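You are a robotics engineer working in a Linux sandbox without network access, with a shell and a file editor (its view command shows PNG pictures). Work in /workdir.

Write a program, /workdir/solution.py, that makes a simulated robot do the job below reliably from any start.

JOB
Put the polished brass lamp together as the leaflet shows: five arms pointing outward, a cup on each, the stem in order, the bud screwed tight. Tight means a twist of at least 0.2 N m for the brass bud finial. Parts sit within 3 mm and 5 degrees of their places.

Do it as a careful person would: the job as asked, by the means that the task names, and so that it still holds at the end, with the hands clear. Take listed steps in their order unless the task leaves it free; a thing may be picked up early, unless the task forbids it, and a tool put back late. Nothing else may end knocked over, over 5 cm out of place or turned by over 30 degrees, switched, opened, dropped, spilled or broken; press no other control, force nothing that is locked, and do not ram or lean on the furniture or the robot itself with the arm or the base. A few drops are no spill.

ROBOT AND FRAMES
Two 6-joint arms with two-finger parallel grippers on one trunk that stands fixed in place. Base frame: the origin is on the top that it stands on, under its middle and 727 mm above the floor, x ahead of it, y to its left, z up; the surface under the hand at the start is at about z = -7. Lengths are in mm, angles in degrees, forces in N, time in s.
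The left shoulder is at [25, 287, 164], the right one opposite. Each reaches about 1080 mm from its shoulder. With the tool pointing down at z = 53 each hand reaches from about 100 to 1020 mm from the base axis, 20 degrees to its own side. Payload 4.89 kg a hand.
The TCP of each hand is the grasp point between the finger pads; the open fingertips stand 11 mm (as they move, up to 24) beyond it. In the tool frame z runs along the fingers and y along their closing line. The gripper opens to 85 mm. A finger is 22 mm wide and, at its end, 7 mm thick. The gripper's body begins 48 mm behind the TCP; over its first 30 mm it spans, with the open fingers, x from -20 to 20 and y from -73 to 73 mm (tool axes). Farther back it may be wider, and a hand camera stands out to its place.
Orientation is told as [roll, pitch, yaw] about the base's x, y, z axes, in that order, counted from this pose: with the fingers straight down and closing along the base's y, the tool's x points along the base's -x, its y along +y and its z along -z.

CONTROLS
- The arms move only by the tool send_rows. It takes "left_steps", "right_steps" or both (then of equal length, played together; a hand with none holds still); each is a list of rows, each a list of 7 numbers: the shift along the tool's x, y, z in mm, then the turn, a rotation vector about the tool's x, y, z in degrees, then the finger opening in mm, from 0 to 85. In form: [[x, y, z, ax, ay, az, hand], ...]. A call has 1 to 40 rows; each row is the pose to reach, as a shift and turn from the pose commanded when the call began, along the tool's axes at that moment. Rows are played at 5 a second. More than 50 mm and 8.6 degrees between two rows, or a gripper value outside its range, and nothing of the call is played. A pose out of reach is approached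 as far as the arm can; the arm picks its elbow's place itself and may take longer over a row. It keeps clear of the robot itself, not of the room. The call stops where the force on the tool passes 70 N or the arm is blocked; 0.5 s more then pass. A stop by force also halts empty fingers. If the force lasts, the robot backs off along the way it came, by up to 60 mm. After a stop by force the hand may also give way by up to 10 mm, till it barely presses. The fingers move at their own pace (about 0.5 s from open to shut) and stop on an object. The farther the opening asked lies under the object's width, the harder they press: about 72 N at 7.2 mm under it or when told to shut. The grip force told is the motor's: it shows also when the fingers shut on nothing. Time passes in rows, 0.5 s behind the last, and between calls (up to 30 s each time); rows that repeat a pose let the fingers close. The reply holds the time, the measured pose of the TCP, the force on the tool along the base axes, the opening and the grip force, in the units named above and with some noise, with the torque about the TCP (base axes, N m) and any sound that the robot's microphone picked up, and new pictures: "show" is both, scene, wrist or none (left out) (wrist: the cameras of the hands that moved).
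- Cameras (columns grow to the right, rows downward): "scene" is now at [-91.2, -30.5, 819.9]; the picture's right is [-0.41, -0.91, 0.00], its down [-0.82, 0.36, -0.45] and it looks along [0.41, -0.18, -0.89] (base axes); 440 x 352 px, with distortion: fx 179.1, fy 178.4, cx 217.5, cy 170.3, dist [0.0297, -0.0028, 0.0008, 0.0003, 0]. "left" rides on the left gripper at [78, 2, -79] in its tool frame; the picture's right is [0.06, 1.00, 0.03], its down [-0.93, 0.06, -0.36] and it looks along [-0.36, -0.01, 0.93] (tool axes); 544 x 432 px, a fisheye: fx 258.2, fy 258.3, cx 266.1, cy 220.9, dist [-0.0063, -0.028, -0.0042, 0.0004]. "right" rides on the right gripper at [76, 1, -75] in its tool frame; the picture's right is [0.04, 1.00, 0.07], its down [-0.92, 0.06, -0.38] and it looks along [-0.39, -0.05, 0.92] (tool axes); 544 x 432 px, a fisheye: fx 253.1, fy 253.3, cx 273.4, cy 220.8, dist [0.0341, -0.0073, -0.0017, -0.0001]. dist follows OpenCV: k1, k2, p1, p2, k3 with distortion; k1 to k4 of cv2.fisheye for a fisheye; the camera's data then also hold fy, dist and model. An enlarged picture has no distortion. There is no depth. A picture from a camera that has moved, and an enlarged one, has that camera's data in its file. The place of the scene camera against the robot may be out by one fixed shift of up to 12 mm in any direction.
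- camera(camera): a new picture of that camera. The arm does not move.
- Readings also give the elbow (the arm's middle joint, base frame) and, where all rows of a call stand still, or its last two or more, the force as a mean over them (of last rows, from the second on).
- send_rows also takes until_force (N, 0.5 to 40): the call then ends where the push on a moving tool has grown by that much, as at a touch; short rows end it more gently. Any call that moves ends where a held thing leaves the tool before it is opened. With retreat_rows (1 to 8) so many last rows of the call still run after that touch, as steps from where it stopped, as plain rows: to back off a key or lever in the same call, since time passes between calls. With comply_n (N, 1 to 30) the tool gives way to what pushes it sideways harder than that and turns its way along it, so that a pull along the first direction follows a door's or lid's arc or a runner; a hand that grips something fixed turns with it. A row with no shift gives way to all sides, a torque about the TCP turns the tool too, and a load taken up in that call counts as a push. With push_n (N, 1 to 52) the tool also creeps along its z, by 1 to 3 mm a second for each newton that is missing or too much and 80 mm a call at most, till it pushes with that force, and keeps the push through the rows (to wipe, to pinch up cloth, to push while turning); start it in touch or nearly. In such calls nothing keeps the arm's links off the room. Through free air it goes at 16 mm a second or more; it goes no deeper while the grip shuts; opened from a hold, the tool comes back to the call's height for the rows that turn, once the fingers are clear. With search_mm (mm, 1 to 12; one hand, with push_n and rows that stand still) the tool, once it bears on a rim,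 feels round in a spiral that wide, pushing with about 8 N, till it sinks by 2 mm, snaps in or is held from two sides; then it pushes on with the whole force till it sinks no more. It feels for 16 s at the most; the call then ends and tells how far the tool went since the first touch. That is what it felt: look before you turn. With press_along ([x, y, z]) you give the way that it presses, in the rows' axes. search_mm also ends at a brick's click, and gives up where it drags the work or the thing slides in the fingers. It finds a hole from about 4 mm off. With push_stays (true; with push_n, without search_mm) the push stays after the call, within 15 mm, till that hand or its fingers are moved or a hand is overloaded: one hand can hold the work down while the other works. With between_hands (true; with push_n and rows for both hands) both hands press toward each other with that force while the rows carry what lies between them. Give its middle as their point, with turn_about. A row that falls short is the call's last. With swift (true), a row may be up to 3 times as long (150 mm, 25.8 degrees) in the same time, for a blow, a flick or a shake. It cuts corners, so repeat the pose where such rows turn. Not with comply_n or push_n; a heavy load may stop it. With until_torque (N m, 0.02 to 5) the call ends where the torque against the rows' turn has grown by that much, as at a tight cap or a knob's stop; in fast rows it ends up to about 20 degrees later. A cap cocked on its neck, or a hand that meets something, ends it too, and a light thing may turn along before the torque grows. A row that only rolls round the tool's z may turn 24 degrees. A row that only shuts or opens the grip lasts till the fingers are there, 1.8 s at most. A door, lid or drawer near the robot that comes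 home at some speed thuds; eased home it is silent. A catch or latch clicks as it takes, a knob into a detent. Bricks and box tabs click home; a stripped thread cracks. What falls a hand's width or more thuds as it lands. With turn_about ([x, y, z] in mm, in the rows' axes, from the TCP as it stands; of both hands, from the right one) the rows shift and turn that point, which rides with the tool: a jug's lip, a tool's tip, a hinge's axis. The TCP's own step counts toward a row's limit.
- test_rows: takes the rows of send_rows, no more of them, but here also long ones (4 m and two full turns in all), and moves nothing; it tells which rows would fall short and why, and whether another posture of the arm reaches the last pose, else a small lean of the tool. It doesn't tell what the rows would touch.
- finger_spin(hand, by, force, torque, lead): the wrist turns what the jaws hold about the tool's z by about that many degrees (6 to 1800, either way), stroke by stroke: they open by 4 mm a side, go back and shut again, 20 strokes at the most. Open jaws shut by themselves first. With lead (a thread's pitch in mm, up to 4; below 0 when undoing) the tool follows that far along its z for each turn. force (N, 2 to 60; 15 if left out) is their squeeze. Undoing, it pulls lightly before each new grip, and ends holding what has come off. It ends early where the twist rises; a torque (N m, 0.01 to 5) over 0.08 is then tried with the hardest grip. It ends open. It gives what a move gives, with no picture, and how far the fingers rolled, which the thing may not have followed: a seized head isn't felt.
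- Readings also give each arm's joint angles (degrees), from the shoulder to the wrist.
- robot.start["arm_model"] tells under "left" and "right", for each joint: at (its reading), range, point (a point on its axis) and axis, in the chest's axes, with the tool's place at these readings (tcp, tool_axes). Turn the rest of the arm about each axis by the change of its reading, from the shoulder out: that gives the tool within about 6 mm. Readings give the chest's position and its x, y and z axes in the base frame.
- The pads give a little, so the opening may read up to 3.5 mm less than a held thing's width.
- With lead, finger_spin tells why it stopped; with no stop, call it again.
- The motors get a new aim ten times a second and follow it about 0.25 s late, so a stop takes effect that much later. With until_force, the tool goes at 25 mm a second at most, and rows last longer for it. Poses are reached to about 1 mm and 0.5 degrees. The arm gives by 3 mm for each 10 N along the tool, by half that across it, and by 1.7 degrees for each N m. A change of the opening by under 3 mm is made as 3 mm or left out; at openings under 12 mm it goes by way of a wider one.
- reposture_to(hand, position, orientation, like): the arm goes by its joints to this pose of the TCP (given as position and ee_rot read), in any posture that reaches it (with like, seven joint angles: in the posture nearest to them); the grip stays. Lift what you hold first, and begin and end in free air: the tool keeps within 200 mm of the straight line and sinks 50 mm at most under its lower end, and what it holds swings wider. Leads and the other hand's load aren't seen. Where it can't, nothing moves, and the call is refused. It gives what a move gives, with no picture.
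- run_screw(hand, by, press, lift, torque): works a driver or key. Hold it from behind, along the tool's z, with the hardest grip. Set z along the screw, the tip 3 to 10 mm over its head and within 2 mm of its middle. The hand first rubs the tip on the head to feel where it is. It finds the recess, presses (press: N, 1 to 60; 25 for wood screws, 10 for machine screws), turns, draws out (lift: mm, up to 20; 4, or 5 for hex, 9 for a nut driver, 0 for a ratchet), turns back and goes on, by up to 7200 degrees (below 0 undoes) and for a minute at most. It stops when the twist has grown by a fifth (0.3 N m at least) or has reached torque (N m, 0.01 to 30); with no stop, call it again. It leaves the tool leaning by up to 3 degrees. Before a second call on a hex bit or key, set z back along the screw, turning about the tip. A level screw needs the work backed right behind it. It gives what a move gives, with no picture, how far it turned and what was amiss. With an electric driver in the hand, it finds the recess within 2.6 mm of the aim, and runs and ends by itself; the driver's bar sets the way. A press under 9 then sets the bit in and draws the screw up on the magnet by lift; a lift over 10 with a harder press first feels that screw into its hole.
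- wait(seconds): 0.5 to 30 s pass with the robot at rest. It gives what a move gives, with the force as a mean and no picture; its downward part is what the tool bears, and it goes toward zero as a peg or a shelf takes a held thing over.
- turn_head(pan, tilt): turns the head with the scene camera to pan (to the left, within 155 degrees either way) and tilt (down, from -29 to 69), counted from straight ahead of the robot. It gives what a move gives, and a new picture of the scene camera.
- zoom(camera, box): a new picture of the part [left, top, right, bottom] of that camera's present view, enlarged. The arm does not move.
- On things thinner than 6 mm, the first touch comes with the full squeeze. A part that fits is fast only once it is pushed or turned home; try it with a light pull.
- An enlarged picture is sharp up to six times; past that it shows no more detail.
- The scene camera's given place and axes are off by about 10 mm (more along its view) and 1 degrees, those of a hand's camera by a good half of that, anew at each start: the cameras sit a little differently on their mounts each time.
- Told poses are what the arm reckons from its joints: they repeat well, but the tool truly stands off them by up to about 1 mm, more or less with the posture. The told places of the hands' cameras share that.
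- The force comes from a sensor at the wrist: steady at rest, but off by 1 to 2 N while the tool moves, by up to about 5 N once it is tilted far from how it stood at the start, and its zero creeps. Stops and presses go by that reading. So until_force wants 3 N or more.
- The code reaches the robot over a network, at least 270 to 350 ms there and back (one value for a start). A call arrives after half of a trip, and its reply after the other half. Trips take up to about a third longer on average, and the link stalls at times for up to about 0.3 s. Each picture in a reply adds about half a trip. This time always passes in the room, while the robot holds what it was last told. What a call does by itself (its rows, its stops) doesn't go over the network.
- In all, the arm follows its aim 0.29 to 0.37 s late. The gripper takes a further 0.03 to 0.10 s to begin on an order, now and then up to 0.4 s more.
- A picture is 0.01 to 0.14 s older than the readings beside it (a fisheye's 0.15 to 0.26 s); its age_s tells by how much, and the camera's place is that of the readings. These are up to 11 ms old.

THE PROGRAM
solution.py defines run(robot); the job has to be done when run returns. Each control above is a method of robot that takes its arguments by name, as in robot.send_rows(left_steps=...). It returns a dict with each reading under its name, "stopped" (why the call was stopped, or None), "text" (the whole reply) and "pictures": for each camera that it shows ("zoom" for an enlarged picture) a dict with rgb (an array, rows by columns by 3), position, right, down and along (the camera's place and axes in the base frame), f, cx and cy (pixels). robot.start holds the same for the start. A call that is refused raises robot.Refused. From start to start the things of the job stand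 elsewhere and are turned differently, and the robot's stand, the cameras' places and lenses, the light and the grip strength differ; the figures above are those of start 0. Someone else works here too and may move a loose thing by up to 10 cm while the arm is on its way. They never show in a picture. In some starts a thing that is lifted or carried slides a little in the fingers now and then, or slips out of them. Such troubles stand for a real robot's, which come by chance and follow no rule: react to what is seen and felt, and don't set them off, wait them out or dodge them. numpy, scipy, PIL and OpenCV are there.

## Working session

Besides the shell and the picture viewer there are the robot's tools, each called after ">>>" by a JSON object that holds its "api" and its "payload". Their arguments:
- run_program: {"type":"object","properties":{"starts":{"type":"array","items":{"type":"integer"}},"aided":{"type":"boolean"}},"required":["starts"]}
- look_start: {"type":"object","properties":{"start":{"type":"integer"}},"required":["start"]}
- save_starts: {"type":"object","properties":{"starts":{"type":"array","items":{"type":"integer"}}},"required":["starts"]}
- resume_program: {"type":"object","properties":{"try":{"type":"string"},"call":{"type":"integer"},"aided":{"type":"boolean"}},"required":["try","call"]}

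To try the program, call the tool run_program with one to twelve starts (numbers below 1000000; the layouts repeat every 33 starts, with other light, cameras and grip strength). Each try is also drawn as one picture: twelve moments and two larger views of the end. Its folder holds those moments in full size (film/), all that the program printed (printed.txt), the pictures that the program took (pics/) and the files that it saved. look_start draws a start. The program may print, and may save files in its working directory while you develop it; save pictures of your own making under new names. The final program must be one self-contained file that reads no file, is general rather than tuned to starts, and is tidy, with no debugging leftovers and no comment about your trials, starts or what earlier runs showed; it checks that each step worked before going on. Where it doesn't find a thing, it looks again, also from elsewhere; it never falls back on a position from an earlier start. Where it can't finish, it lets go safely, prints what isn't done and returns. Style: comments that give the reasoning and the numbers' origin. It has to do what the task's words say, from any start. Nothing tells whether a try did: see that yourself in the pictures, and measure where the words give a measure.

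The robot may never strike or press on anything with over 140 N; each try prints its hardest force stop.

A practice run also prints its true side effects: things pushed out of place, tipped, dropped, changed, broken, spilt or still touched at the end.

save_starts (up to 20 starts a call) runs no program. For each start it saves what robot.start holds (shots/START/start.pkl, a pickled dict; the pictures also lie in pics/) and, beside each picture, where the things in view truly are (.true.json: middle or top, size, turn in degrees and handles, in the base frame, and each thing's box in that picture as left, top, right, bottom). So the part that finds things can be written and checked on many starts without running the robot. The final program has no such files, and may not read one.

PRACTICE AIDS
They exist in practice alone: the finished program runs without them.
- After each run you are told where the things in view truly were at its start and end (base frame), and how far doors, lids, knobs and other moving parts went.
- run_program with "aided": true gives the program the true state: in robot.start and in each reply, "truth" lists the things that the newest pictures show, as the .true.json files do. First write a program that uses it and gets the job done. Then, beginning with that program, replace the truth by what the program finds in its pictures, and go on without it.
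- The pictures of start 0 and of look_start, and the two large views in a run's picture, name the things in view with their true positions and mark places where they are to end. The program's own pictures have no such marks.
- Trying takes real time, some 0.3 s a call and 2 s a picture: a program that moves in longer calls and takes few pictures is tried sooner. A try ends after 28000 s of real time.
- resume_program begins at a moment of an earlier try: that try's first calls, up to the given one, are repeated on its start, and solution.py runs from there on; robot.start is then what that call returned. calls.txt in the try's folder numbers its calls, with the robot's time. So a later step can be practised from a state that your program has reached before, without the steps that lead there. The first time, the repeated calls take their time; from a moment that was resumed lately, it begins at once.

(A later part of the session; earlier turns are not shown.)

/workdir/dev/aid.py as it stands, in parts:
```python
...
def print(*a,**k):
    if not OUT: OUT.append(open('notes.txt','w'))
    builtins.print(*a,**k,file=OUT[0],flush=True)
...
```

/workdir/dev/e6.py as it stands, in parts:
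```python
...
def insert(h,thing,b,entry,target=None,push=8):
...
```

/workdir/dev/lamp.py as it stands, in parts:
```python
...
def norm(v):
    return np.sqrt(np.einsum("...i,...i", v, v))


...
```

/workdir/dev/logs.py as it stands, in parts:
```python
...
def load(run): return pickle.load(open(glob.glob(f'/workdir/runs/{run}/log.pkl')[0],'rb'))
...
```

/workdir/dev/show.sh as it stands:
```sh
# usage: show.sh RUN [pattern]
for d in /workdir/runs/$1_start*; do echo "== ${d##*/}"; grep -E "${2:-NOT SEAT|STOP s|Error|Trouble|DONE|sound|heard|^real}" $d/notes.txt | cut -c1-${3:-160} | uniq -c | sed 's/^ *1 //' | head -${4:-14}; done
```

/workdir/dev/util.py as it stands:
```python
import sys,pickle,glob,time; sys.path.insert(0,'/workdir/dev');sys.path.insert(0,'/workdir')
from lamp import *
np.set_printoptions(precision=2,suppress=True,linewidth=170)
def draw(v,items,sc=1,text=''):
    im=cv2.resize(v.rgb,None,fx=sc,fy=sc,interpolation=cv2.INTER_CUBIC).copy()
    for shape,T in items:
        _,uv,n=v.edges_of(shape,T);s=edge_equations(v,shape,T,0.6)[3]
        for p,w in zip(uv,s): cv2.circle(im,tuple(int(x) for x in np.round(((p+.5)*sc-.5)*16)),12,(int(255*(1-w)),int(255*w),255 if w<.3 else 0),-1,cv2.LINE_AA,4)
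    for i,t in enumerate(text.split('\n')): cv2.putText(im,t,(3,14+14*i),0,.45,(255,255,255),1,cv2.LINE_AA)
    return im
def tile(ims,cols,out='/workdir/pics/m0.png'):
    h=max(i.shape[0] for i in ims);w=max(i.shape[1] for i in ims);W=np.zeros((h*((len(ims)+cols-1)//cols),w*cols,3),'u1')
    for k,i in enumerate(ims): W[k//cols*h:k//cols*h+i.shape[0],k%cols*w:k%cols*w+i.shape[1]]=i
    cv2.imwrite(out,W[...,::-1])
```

>>> {"api": "run_program", "payload": {"starts": [34,37,39,42,44,53,54,63], "aided": true}}

```text
start 34: the program ran to its end; ended at 1083 s after 398 calls; force stops 0; side effects: none; picture: runs/017_start34/film.png
truly, at the start (base frame, mm): branch lamp foot middle [235.0, -19.0, 140.0], turned -75.0 degrees; brass lamp arm middle [197.0, 221.0, 44.0], turned 98.0 degrees; brass lamp arm middle [252.0, 229.0, 44.0], turned 98.0 degrees; brass lamp arm middle [307.0, 237.0, 44.0], turned 98.0 degrees; brass lamp arm middle [363.0, 245.0, 44.0], turned 98.0 degrees; brass lamp arm middle [418.0, 253.0, 44.0], turned 98.0 degrees; small oil cup middle [98.0, 286.0, 11.0], turned 32.0 degrees; small oil cup middle [262.0, -335.0, 20.0], turned 30.0 degrees; small oil cup middle [396.0, 412.0, 20.0], turned 56.0 degrees; small oil cup middle [241.0, 436.0, 14.0], turned 118.0 degrees; small oil cup middle [383.0, 338.0, 20.0], turned -146.0 degrees; brass bell piece middle [288.0, 328.0, 20.0], turned 160.0 degrees; brass ball piece middle [365.0, 135.0, 21.0], turned 49.0 degrees; brass column middle [160.0, -126.0, 13.0], turned 98.0 degrees; large oil bowl middle [414.0, -237.0, 24.0], turned 22.0 degrees; brass collar middle [515.0, -224.0, 15.0], turned -91.0 degrees
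truly, at the end (base frame, mm): branch lamp foot middle [235.0, -19.0, 140.0], turned -75.0 degrees; brass lamp arm middle [232.0, -89.0, 109.0], turned -93.0 degrees; brass lamp arm middle [300.0, -44.0, 109.0], turned -21.0 degrees; brass lamp arm middle [168.0, -38.0, 109.0], turned -165.0 degrees; brass lamp arm middle [279.0, 35.0, 109.0], turned 51.0 degrees; brass lamp arm middle [198.0, 39.0, 109.0], turned 123.0 degrees; small oil cup middle [301.0, 63.0, 135.0], turned 123.0 degrees; small oil cup middle [134.0, -47.0, 135.0], turned 145.0 degrees; small oil cup middle [335.0, -57.0, 135.0], turned -125.0 degrees; small oil cup middle [178.0, 70.0, 135.0], turned -133.0 degrees; small oil cup middle [230.0, -124.0, 135.0], turned -39.0 degrees; brass bell piece middle [235.0, -19.0, 118.0], turned 132.0 degrees; brass ball piece middle [236.0, -19.0, 145.0], turned 78.0 degrees; brass column middle [235.0, -19.0, 185.0], turned -117.0 degrees; large oil bowl middle [235.0, -19.0, 228.0], turned 51.0 degrees; brass collar middle [235.0, -19.0, 253.0], turned -43.0 degrees

start 37: the program ran to its end; ended at 148 s after 65 calls; force stops 0; side effects: lamp arm0 is still touched; picture: runs/017_start37/film.png
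truly, at the start (base frame, mm): branch lamp foot middle [222.0, -45.0, 134.0], turned 41.0 degrees; brass lamp arm middle [186.0, 134.0, 37.0], turned 94.0 degrees; brass lamp arm middle [242.0, 138.0, 37.0], turned 94.0 degrees; brass lamp arm middle [298.0, 142.0, 37.0], turned 94.0 degrees; brass lamp arm middle [354.0, 146.0, 37.0], turned 94.0 degrees; brass lamp arm middle [410.0, 150.0, 37.0], turned 94.0 degrees; small oil cup middle [224.0, -406.0, 14.0], turned 120.0 degrees; small oil cup middle [377.0, -267.0, 14.0], turned -70.0 degrees; small oil cup middle [379.0, 323.0, 14.0], turned -12.0 degrees; small oil cup middle [303.0, 248.0, 14.0], turned 55.0 degrees; small oil cup middle [409.0, 237.0, 14.0], turned -164.0 degrees; brass bell piece middle [153.0, 279.0, 14.0], turned 139.0 degrees; brass ball piece middle [311.0, 308.0, 15.0], turned -84.0 degrees; brass column middle [140.0, -300.0, 7.0], turned -86.0 degrees; large oil bowl middle [471.0, -437.0, 18.0], turned 2.0 degrees; brass collar middle [252.0, -298.0, 9.0], turned 114.0 degrees
truly, at the end (base frame, mm): branch lamp foot middle [222.0, -45.0, 134.0], turned 41.0 degrees; brass lamp arm middle [187.0, -104.0, 159.0], turned -121.0 degrees; brass lamp arm middle [242.0, 138.0, 37.0], turned 94.0 degrees; brass lamp arm middle [298.0, 142.0, 37.0], turned 94.0 degrees; brass lamp arm middle [354.0, 146.0, 37.0], turned 94.0 degrees; brass lamp arm middle [410.0, 150.0, 37.0], turned 94.0 degrees; small oil cup middle [224.0, -406.0, 14.0], turned 120.0 degrees; small oil cup middle [377.0, -267.0, 14.0], turned -70.0 degrees; small oil cup middle [379.0, 323.0, 14.0], turned -12.0 degrees; small oil cup middle [303.0, 248.0, 14.0], turned 55.0 degrees; small oil cup middle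 [409.0, 237.0, 14.0], turned -164.0 degrees; brass bell piece middle [153.0, 279.0, 14.0], turned 139.0 degrees; brass ball piece middle [311.0, 308.0, 15.0], turned -84.0 degrees; brass column middle [140.0, -300.0, 7.0], turned -86.0 degrees; large oil bowl middle [471.0, -437.0, 18.0], turned 2.0 degrees; brass collar middle [252.0, -298.0, 9.0], turned 114.0 degrees

start 39: the program ran to its end; ended at 2179 s after 960 calls; force stops 0; side effects: lamp cup2 is still touched; picture: runs/017_start39/film.png
truly, at the start (base frame, mm): branch lamp foot middle [263.0, 510.0, 135.0], turned 79.0 degrees; brass lamp arm middle [311.0, 766.0, 39.0], turned 76.0 degrees; brass lamp arm middle [365.0, 752.0, 38.0], turned 76.0 degrees; brass lamp arm middle [419.0, 738.0, 39.0], turned 76.0 degrees; brass lamp arm middle [474.0, 725.0, 38.0], turned 76.0 degrees; brass lamp arm middle [528.0, 711.0, 39.0], turned 76.0 degrees; small oil cup middle [171.0, 883.0, 6.0], turned 113.0 degrees; small oil cup middle [412.0, 879.0, 15.0], turned -2.0 degrees; small oil cup middle [173.0, 275.0, 15.0], turned -76.0 degrees; small oil cup middle [500.0, 919.0, 8.0], turned 144.0 degrees; small oil cup middle [568.0, 839.0, 15.0], turned -72.0 degrees; brass bell piece middle [272.0, 675.0, 15.0], turned -129.0 degrees; brass ball piece middle [548.0, 555.0, 7.0], turned 61.0 degrees; brass column middle [244.0, 138.0, 28.0], turned -130.0 degrees; large oil bowl middle [357.0, 172.0, 19.0], turned -1.0 degrees; brass collar middle [262.0, 168.0, 10.0], turned 150.0 degrees
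truly, at the end (base frame, mm): branch lamp foot middle [429.0, 448.0, 135.0], turned 79.0 degrees; brass lamp arm middle [497.0, 434.0, 103.0], turned -11.0 degrees; brass lamp arm middle [508.0, 534.0, 7.0], turned 140.0 degrees; brass lamp arm middle [437.0, 379.0, 103.0], turned -83.0 degrees; brass lamp arm middle [365.0, 419.0, 103.0], turned -155.0 degrees; brass lamp arm middle [381.0, 499.0, 103.0], turned 133.0 degrees; small oil cup middle [442.0, 343.0, 129.0], turned -160.0 degrees; small oil cup middle [357.0, 525.0, 129.0], turned -99.0 degrees; small oil cup middle [528.0, 427.0, 146.0], turned 139.0 degrees; small oil cup middle [534.0, 427.0, 129.0], turned 39.0 degrees; small oil cup middle [332.0, 403.0, 129.0], turned -157.0 degrees; brass bell piece middle [429.0, 448.0, 112.0], turned -127.0 degrees; brass ball piece middle [429.0, 448.0, 139.0], turned -128.0 degrees; large oil bowl middle [429.0, 448.0, 222.0], turned 44.0 degrees; brass lamp board middle [363.0, 516.0, 14.0], turned -104.0 degrees; small teal t-shirt middle [-1.0, -177.0, 27.0], its own corners (two of the hem, then the upper outer ends) [[-72.0, -154.0, -6.0], [-8.0, -167.0, -6.0], [29.0, -276.0, -6.0], [-36.0, -80.0, -6.0]], the middle of its top edge [82.0, -218.0, -6.0], 21% lying open

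start 42: the program ran to its end; ended at 966 s after 364 calls; force stops 0; side effects: none; picture: runs/017_start42/film.png
truly, at the start (base frame, mm): branch lamp foot middle [361.0, -29.0, 139.0], turned -80.0 degrees; brass lamp arm middle [256.0, 192.0, 43.0], turned 86.0 degrees; brass lamp arm middle [312.0, 188.0, 44.0], turned 86.0 degrees; brass lamp arm middle [368.0, 184.0, 43.0], turned 86.0 degrees; brass lamp arm middle [424.0, 179.0, 44.0], turned 86.0 degrees; brass lamp arm middle [480.0, 176.0, 44.0], turned 86.0 degrees; small oil cup middle [471.0, -75.0, 19.0], turned -77.0 degrees; small oil cup middle [330.0, 332.0, 19.0], turned -51.0 degrees; small oil cup middle [191.0, -325.0, 19.0], turned -117.0 degrees; small oil cup middle [362.0, 79.0, 19.0], turned -64.0 degrees; small oil cup middle [485.0, 259.0, 19.0], turned -175.0 degrees; brass bell piece middle [238.0, 17.0, 19.0], turned -110.0 degrees; brass ball piece middle [276.0, 354.0, 20.0], turned 62.0 degrees; brass column middle [364.0, -376.0, 32.0], turned -76.0 degrees; large oil bowl middle [462.0, -363.0, 23.0], turned -53.0 degrees; brass collar middle [184.0, 116.0, 5.0], turned 161.0 degrees
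truly, at the end (base frame, mm): branch lamp foot middle [361.0, -29.0, 139.0], turned -80.0 degrees; brass lamp arm middle [328.0, 33.0, 108.0], turned 118.0 degrees; brass lamp arm middle [293.0, -41.0, 108.0], turned -170.0 degrees; brass lamp arm middle [352.0, -97.0, 108.0], turned -98.0 degrees; brass lamp arm middle [423.0, -59.0, 108.0], turned -26.0 degrees; brass lamp arm middle [409.0, 22.0, 108.0], turned 46.0 degrees; small oil cup middle [311.0, 65.0, 134.0], turned 161.0 degrees; small oil cup middle [456.0, -75.0, 134.0], turned 83.0 degrees; small oil cup middle [257.0, -48.0, 134.0], turned 63.0 degrees; small oil cup middle [434.0, 47.0, 134.0], turned -68.0 degrees; small oil cup middle [347.0, -134.0, 134.0], turned 166.0 degrees; brass bell piece middle [361.0, -28.0, 117.0], turned -97.0 degrees; brass ball piece middle [361.0, -29.0, 144.0], turned 47.0 degrees; brass column middle [361.0, -28.0, 184.0], turned -22.0 degrees; large oil bowl middle [361.0, -28.0, 227.0], turned -8.0 degrees; brass collar middle [361.0, -28.0, 252.0], turned 139.0 degrees

start 44: the program ran to its end; ended at 532 s after 237 calls; force stops 0; side effects: none; picture: runs/017_start44/film.png
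truly, at the start (base frame, mm): branch lamp foot middle [483.0, 484.0, 140.0], turned -130.0 degrees; brass lamp arm middle [456.0, 658.0, 44.0], turned 60.0 degrees; brass lamp arm middle [504.0, 630.0, 44.0], turned 60.0 degrees; brass lamp arm middle [552.0, 602.0, 44.0], turned 60.0 degrees; brass lamp arm middle [601.0, 574.0, 44.0], turned 60.0 degrees; brass lamp arm middle [649.0, 546.0, 44.0], turned 60.0 degrees; small oil cup middle [341.0, 827.0, 10.0], turned -40.0 degrees; small oil cup middle [592.0, 753.0, 19.0], turned 33.0 degrees; small oil cup middle [730.0, 673.0, 19.0], turned 157.0 degrees; small oil cup middle [239.0, 239.0, 19.0], turned 141.0 degrees; small oil cup middle [579.0, 698.0, 19.0], turned 5.0 degrees; brass bell piece middle [390.0, 592.0, 19.0], turned 82.0 degrees; brass ball piece middle [590.0, 440.0, 20.0], turned -85.0 degrees; brass column middle [327.0, 154.0, 32.0], turned -61.0 degrees; large oil bowl middle [416.0, 95.0, 23.0], turned 172.0 degrees; brass collar middle [285.0, 415.0, 14.0], turned 167.0 degrees
truly, at the end (base frame, mm): branch lamp foot middle [483.0, 484.0, 140.0], turned -130.0 degrees; small oil cup middle [341.0, 827.0, 10.0], turned -40.0 degrees; small oil cup middle [592.0, 753.0, 19.0], turned 33.0 degrees; small oil cup middle [730.0, 673.0, 19.0], turned 157.0 degrees; small oil cup middle [239.0, 239.0, 19.0], turned 141.0 degrees; small oil cup middle [579.0, 698.0, 19.0], turned 5.0 degrees; brass ball piece middle [441.0, -282.0, 15.0], turned 115.0 degrees; brass column middle [327.0, 154.0, 32.0], turned -61.0 degrees; large oil bowl middle [416.0, 95.0, 23.0], turned 172.0 degrees; brass bud finial middle [337.0, 45.0, 21.0], turned 2.0 degrees; small teal t-shirt middle [-105.0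, -161.0, 32.0], its own corners (two of the hem, then the upper outer ends) [[-167.0, -120.0, -1.0], [-109.0, -149.0, -1.0], [-103.0, -264.0, -2.0], [-111.0, -58.0, -2.0]], the middle of its top edge [-37.0, -223.0, -1.0], 21% lying open

start 53: the program ran to its end; ended at 803 s after 341 calls; force stops 0; side effects: lamp foot is still touched; picture: runs/017_start53/film.png
truly, at the start (base frame, mm): branch lamp foot middle [310.0, -53.0, 138.0], turned 50.0 degrees; brass lamp arm middle [218.0, 195.0, 42.0], turned 89.0 degrees; brass lamp arm middle [274.0, 193.0, 42.0], turned 89.0 degrees; brass lamp arm middle [330.0, 192.0, 42.0], turned 89.0 degrees; brass lamp arm middle [386.0, 190.0, 42.0], turned 89.0 degrees; brass lamp arm middle [442.0, 189.0, 42.0], turned 89.0 degrees; small oil cup middle [207.0, 404.0, 12.0], turned -69.0 degrees; small oil cup middle [274.0, 103.0, 18.0], turned -118.0 degrees; small oil cup middle [311.0, 281.0, 18.0], turned 129.0 degrees; small oil cup middle [418.0, 348.0, 18.0], turned 100.0 degrees; small oil cup middle [330.0, 362.0, 18.0], turned 169.0 degrees; brass bell piece middle [204.0, -383.0, 18.0], turned -9.0 degrees; brass ball piece middle [492.0, -109.0, 10.0], turned 146.0 degrees; brass column middle [122.0, -253.0, 11.0], turned -92.0 degrees; large oil bowl middle [372.0, -403.0, 22.0], turned 40.0 degrees; brass collar middle [377.0, -268.0, 13.0], turned 134.0 degrees
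truly, at the end (base frame, mm): branch lamp foot middle [309.0, -52.0, 138.0], turned 50.0 degrees; brass lamp arm middle [368.0, -15.0, 107.0], turned 32.0 degrees; brass lamp arm middle [363.0, -96.0, 107.0], turned -40.0 degrees; brass lamp arm middle [284.0, -117.0, 107.0], turned -112.0 degrees; brass lamp arm middle [240.0, -48.0, 107.0], turned 176.0 degrees; brass lamp arm middle [292.0, 15.0, 107.0], turned 104.0 degrees; small oil cup middle [207.0, 404.0, 12.0], turned -69.0 degrees; small oil cup middle [274.0, 103.0, 18.0], turned -118.0 degrees; small oil cup middle [311.0, 281.0, 18.0], turned 129.0 degrees; small oil cup middle [418.0, 348.0, 18.0], turned 100.0 degrees; small oil cup middle [330.0, 362.0, 18.0], turned 169.0 degrees; brass bell piece middle [309.0, -53.0, 116.0], turned -134.0 degrees; brass ball piece middle [309.0, -52.0, 143.0], turned 149.0 degrees; brass column middle [309.0, -52.0, 183.0], turned 117.0 degrees; large oil bowl middle [309.0, -52.0, 226.0], turned 105.0 degrees; brass collar middle [309.0, -53.0, 251.0], turned 56.0 degrees

start 54: the program ran to its end; ended at 1050 s after 380 calls; force stops 0; side effects: none; picture: runs/017_start54/film.png
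truly, at the start (base frame, mm): branch lamp foot middle [167.0, 18.0, 141.0], turned -41.0 degrees; brass lamp arm middle [160.0, 176.0, 45.0], turned 96.0 degrees; brass lamp arm middle [215.0, 182.0, 45.0], turned 96.0 degrees; brass lamp arm middle [271.0, 188.0, 46.0], turned 96.0 degrees; brass lamp arm middle [327.0, 194.0, 46.0], turned 96.0 degrees; brass lamp arm middle [382.0, 200.0, 46.0], turned 96.0 degrees; small oil cup middle [128.0, 302.0, 21.0], turned -75.0 degrees; small oil cup middle [177.0, 331.0, 21.0], turned -160.0 degrees; small oil cup middle [277.0, 271.0, 21.0], turned -92.0 degrees; small oil cup middle [305.0, 351.0, 21.0], turned 147.0 degrees; small oil cup middle [365.0, -258.0, 21.0], turned -84.0 degrees; brass bell piece middle [157.0, -284.0, 17.0], turned 159.0 degrees; brass ball piece middle [364.0, 366.0, 22.0], turned 132.0 degrees; brass column middle [453.0, -278.0, 34.0], turned 67.0 degrees; large oil bowl middle [274.0, -317.0, 25.0], turned 18.0 degrees; brass collar middle [199.0, -166.0, 16.0], turned -35.0 degrees
truly, at the end (base frame, mm): branch lamp foot middle [167.0, 17.0, 141.0], turned -41.0 degrees; brass lamp arm middle [203.0, -42.0, 109.0], turned -59.0 degrees; brass lamp arm middle [121.0, -35.0, 109.0], turned -131.0 degrees; brass lamp arm middle [103.0, 45.0, 109.0], turned 157.0 degrees; brass lamp arm middle [174.0, 87.0, 109.0], turned 85.0 degrees; small oil cup middle [177.0, 122.0, 136.0], turned -40.0 degrees; small oil cup middle [70.0, 59.0, 136.0], turned -64.0 degrees; small oil cup middle [98.0, -62.0, 136.0], turned -174.0 degrees; small oil cup middle [270.0, 40.0, 136.0], turned -80.0 degrees; small oil cup middle [221.0, -73.0, 136.0], turned -33.0 degrees; brass bell piece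 middle [167.0, 17.0, 119.0], turned 39.0 degrees; brass ball piece middle [168.0, 17.0, 146.0], turned -85.0 degrees; brass column middle [167.0, 18.0, 186.0], turned 132.0 degrees; large oil bowl middle [167.0, 17.0, 229.0], turned 31.0 degrees; brass collar middle [167.0, 17.0, 254.0], turned -12.0 degrees; brass bud finial middle [167.0, 17.0, 293.0], turned 160.0 degrees

start 63: the program ran to its end; ended at 1090 s after 398 calls; force stops 0; side effects: none; picture: runs/017_start63/film.png
truly, at the start (base frame, mm): branch lamp foot middle [224.0, -141.0, 134.0], turned -163.0 degrees; brass lamp arm middle [182.0, 70.0, 38.0], turned 96.0 degrees; brass lamp arm middle [237.0, 76.0, 38.0], turned 98.0 degrees; brass lamp arm middle [293.0, 82.0, 38.0], turned 96.0 degrees; brass lamp arm middle [349.0, 88.0, 38.0], turned 96.0 degrees; brass lamp arm middle [405.0, 94.0, 38.0], turned 96.0 degrees; small oil cup middle [74.0, 187.0, 5.0], turned -25.0 degrees; small oil cup middle [247.0, -504.0, 14.0], turned -80.0 degrees; small oil cup middle [313.0, -28.0, 14.0], turned 2.0 degrees; small oil cup middle [351.0, 184.0, 14.0], turned 116.0 degrees; small oil cup middle [397.0, -169.0, 14.0], turned 178.0 degrees; brass bell piece middle [270.0, 202.0, 14.0], turned -157.0 degrees; brass ball piece middle [334.0, 245.0, 15.0], turned -162.0 degrees; brass column middle [246.0, -384.0, 27.0], turned 124.0 degrees; large oil bowl middle [391.0, -459.0, 18.0], turned 179.0 degrees; brass collar middle [215.0, -281.0, 9.0], turned 127.0 degrees
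truly, at the end (base frame, mm): branch lamp foot middle [225.0, -141.0, 134.0], turned -162.0 degrees; brass lamp arm middle [202.0, -207.0, 102.0], turned -109.0 degrees; brass lamp arm middle [281.0, -182.0, 102.0], turned -36.0 degrees; brass lamp arm middle [155.0, -140.0, 102.0], turned 180.0 degrees; brass lamp arm middle [281.0, -101.0, 102.0], turned 36.0 degrees; brass lamp arm middle [204.0, -75.0, 102.0], turned 108.0 degrees; small oil cup middle [119.0, -140.0, 129.0], turned 124.0 degrees; small oil cup middle [193.0, -41.0, 129.0], turned -93.0 degrees; small oil cup middle [310.0, -80.0, 129.0], turned -3.0 degrees; small oil cup middle [309.0, -203.0, 129.0], turned -167.0 degrees; small oil cup middle [191.0, -241.0, 129.0], turned -90.0 degrees; brass bell piece middle [224.0, -141.0, 112.0], turned 28.0 degrees; brass ball piece middle [225.0, -141.0, 139.0], turned -29.0 degrees; brass column middle [224.0, -141.0, 179.0], turned 55.0 degrees; large oil bowl middle [225.0, -141.0, 222.0], turned -108.0 degrees; brass collar middle [225.0, -141.0, 246.0], turned -160.0 degrees
```

```bash
cd /workdir; sed -i 's/\^Step|STOP|Error|Trouble/NOT SEAT|STOP s|Error|Trouble/' dev/show.sh; sh dev/show.sh 017 "" 130 16
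```

```text
== 017_start34
DONE
real 1315.6818606853485 cpu 73.555095466
== 017_start37
      8 Trouble: the arm cannot be put there as it is held.
    Lamp(rig,foot).build();print('DONE')
    raise Trouble("it failed too often")
<run_path>.Trouble: it failed too often
real 203.4026973247528 cpu 42.19862443
== 017_start39
      6 Trouble: the arm does not go down to its seat.
NOT SEATED 3
Trouble: the lamp cannot be found again.
      6 Trouble: the lamp did not stand as was thought.
Trouble: the lamp cannot be found again.
Trouble: the lamp did not stand as was thought.
Trouble: the cup cannot be put there as it is held.
      2 Trouble: the cup does not go down to its seat.
Trouble: the lamp cannot be found again.
Trouble: the lamp did not stand as was thought.
Trouble: the cup does not go down to its seat.
    Lamp(rig,foot).build();print('DONE')
    raise Trouble("it failed too often")
<run_path>.Trouble: it failed too often
real 2734.8743472099304 cpu 164.188685551
== 017_start42
DONE
real 1234.955182313919 cpu 74.470124806
== 017_start44
   STOP send_rows stopped in row 19 (left hand): the held thing left the tool; the commanded pose is now the measured one
Trouble: the bell slipped out of the fingers.
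   STOP send_rows stopped in row 17 (left hand): the held thing left the tool; the commanded pose is now the measured one
Trouble: the ball slipped out of the fingers.
      4 Trouble: the ball is no longer where it was seen.
      3 Trouble: the ball cannot be got at.
    Lamp(rig,foot).build();print('DONE')
    raise Trouble("it failed too often")
<run_path>.Trouble: it failed too often
real 642.8935203552246 cpu 85.714008047
== 017_start53
Trouble: the bud cannot be put there as it is held.
Trouble: the collar lies otherwise than was thought.
      5 Trouble: the left arm fell short.
      2 Trouble: the fingers met something over the bud.
Trouble: the left arm fell short.
    Lamp(rig,foot).build();print('DONE')
    raise Trouble("it failed too often")
<run_path>.Trouble: it failed too often
real 905.6996154785156 cpu 79.429372772
== 017_start54
Trouble: the fingers shut to 0 mm, which is not the bell's width.
Trouble: the bell is no longer where it was seen.
DONE
real 1260.9064564704895 cpu 70.084608063
== 017_start63
DONE
real 1354.3655424118042 cpu 85.342707339
```

```bash
cd /workdir; grep -E "pick|held|gripped" runs/017_start37/notes.txt | cut -c1-190; echo; grep -B3 -A6 -E "STOP s" runs/017_start44/notes.txt | grep -v glint | cut -c1-170; echo; grep -B5 -A6 "bud cannot be put" runs/017_start53/notes.txt | cut -c1-190; echo;  grep -m1 -B17 "does not go" runs/017_start39/notes.txt | sed -n '1,9p' | cut -c1-190; grep lifted runs/017_start39/notes.txt; python3 - <<'E'
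import sys;sys.path.insert(0,'dev')
from logs import *
for d in sorted(glob.glob('runs/017_*')):
    L=load(d[5:]);print(d[14:],[(i,e['best'][0],e['moved'].round(1).tolist(),round(e['turn'][1]),round(e['share'],2)) for i,e in enumerate(L) if e['tag']=='held' and (norm(e['moved'])>1.7 or abs(e['turn'][1])>3)])
E
```

```text
62 107s pick side=right part=arm T=[188.5 103.1 66.3 t160.3 h93.6] out=[0.00 0.00 75.00] cost=338
64 136s gripped gap=11.9 F=[1.60 -0.80 0.10] off=[-0.06 -0.19 0.06]
65 148s held best=arm [208.3 -68.0 156.8 t6.5 h-120.9] moved=[-0.99 -0.18 7.07] turn=[-0.78 -6.42 0.13] share=0.636 plain=0.508 gap=[11.90]
Trouble: the arm cannot be put there as it is held.
Trouble: the arm cannot be put there as it is held.
Trouble: the arm cannot be put there as it is held.
Trouble: the arm cannot be put there as it is held.
Trouble: the arm cannot be put there as it is held.
Trouble: the arm cannot be put there as it is held.
Trouble: the arm cannot be put there as it is held.
Trouble: the arm cannot be put there as it is held.

64 137s pick side=left part=bell T=[388.7 590.9 31.8 t180.0 h-155.6] out=[0.00 0.00 90.00] cost=127
65 146s again best=bell [389.7 592.4 6.3 t0.0 h0.0] moved=[1.02 1.50 0.01] share=0.834 in_view=1
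66 155s gripped gap=39.6 F=[0.10 0.40 0.60] off=[0.18 -0.41 -0.31]
   STOP send_rows stopped in row 19 (left hand): the held thing left the tool; the commanded pose is now the measured one
Trouble: the bell slipped out of the fingers.
67 162s whole spot=[388.48 580.85 14.29]
69 162s recognise place=[394.87 593.60 20.29] best=bell [389.7 592.6 6.3 t0.0 h-0.0] share=0.869 proof=57.5 rival=17.1 in_view=1
70 162s pick side=left part=arm T=[535.8 576.9 70.7 t155.7 h60.1] out=[0.00 0.00 75.00] cost=256
71 171s again best=arm [531.8 568.7 41.5 t2.9 h59.7] moved=[0.95 0.12 0.00] share=0.63 in_view=0.988
--
119 463s pick side=left part=ball T=[465.1 -54.4 24.8 t142.0 h45.0] out=[0.00 0.00 90.00] cost=38.3
120 467s again best=ball [460.7 -59.3 -2.7 t0.0 h-180.0] moved=[0.33 -0.10 -0.03] share=0.866 in_view=1
121 476s gripped gap=37.6 F=[-1.10 0.70 -1.20] off=[-0.17 0.80 -0.20]
   STOP send_rows stopped in row 17 (left hand): the held thing left the tool; the commanded pose is now the measured one
Trouble: the ball slipped out of the fingers.
122 483s whole spot=[460.36 -59.18 14.29]
124 483s recognise place=[492.15 -137.40 11.29] best=ball [495.6 -145.5 25.1 t133.6 h-120.6] share=0.811 proof=25.2 rival=3.32 in_view=1
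125 483s pick side=left part=ball T=[493.8 -135.9 29.2 t158.7 h91.1] out=[0.00 0.00 90.00] cost=189
126 490s again best=ball [495.5 -143.6 25.9 t140.6 h-119.4] moved=[-0.57 0.71 -0.32] share=0.0699 in_view=1

64 92s final name=cup T=[417.7 346.8 4.5 t0.0 h0.0] c=[417.67 346.77 17.50]
65 92s final name=cup T=[329.4 360.9 4.5 t0.0 h0.0] c=[329.35 360.90 17.50]
66 92s pick side=right part=bud T=[283.7 -249.8 34.0 t146.6 h-82.0] out=[0.00 0.00 90.00] cost=120
67 117s again best=bud [289.7 -290.1 18.5 t88.6 h-174.8] moved=[0.18 0.34 0.00] share=0.813 in_view=1
68 124s gripped gap=29.5 F=[0.70 -0.90 -0.30] off=[0.12 0.02 -0.06]
Trouble: the bud cannot be put there as it is held.
69 135s held best=bud [251.6 -268.0 94.7 t1.4 h-29.8] moved=[0.01 -0.00 0.05] turn=[0.45 -0.94 -0.63] share=0.8 plain=0.8 gap=[29.50]
70 148s pick side=right part=arm T=[329.6 162.1 69.8 t154.1 h89.0] out=[0.00 0.00 75.00] cost=307
71 154s again best=arm [328.5 151.8 40.7 t4.5 h88.5] moved=[-0.44 0.09 -0.01] share=0.673 in_view=0.982
72 161s gripped gap=12 F=[0.80 -1.50 0.20] off=[0.00 0.22 0.09]
73 173s held best=arm [299.6 -79.7 144.7 t0.1 h-111.6] moved=[-0.58 0.02 3.45] turn=[0.10 0.20 -0.14] share=0.539 plain=0.481 gap=[12.00]
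74 175s held best=arm [298.6 -81.3 147.8 t0.4 h-111.6] moved=[0.07 -0.16 -0.17] turn=[-0.03 0.20 -0.06] share=0.547 plain=0.547 gap=[12.00]

75 238s again best=arm [518.1 672.5 37.5 t3.9 h75.8] moved=[0.30 0.92 -0.02] share=0.63 in_view=0.988
76 246s gripped gap=12 F=[-1.40 0.90 1.90] off=[0.02 -0.41 0.25]
77 253s held best=arm [411.0 466.9 140.6 t3.3 h133.3] moved=[-2.51 -0.26 6.14] turn=[0.10 -3.21 -0.19] share=0.698 plain=0.525 gap=[12.00]
78 256s held best=arm [407.4 470.8 144.3 t0.4 h133.0] moved=[0.08 -0.20 -0.38] turn=[-0.20 -0.02 0.32] share=0.583 plain=0.583 gap=[12.00]
79 256s lamp best=foot [428.5 447.8 1.4 t0.0 h-82.9] moved=[0.09 -0.87 0.09] share=0.704 n=365
80 261s peck height=16.2 entry=17 offset=[0.00 0.00 0.00] F=[0.10 0.10 1.10] at=[0.10 0.05]
81 266s peck height=16.1 entry=17 offset=[1.80 0.00 0.00] F=[0.40 -0.10 0.80] at=[-0.20 0.15]
82 271s peck height=16.1 entry=17 offset=[0.90 1.56 0.00] F=[0.30 -0.10 0.60] at=[0.10 0.49]
83 276s peck height=16.2 entry=17 offset=[-0.90 1.56 0.00] F=[0.10 0.30 0.50] at=[0.20 -0.11]
60 127s lifted F=[-0.20 0.40 -22.10] z=4.89
34 [(191, 'cup', [-0.8, -0.3, 2.3], 4, np.float64(0.86))]
37 [(65, 'arm', [-1.0, -0.2, 7.1], -6, np.float64(0.64))]
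39 [(69, 'arm', [0.2, -0.3, 7.8], 0, np.float64(0.62)), (77, 'arm', [-2.5, -0.3, 6.1], -3, np.float64(0.7)), (162, 'arm', [2.1, -0.1, -3.0], 1, np.float64(0.74)), (170, 'arm', [-1.3, 0.0, 5.5], -4, np.float64(0.64)), (187, 'arm', [-6.0, 0.3, 0.5], -17, np.float64(0.77)), (289, 'cup', [-1.7, 0.1, -2.2], -3, np.float64(0.76)), (298, 'cup', [-0.1, 0.3, -3.6], 1, np.float64(0.85))]
42 []
44 [(80, 'arm', [-0.0, -0.4, 2.1], -2, np.float64(0.57)), (88, 'arm', [0.2, -0.3, 4.0], -3, np.float64(0.58))]
53 [(73, 'arm', [-0.6, 0.0, 3.5], 0, np.float64(0.54))]
54 []
63 [(84, 'arm', [0.7, -0.4, 2.1], 0, np.float64(0.61)), (92, 'arm', [-0.1, -0.1, 4.9], -5, np.float64(0.62)), (131, 'ball', [8.8, -0.3, 13.8], 7, np.float64(0.73)), (132, 'ball', [0.1, -0.1, 0.1], -8, np.float64(0.83))]
```

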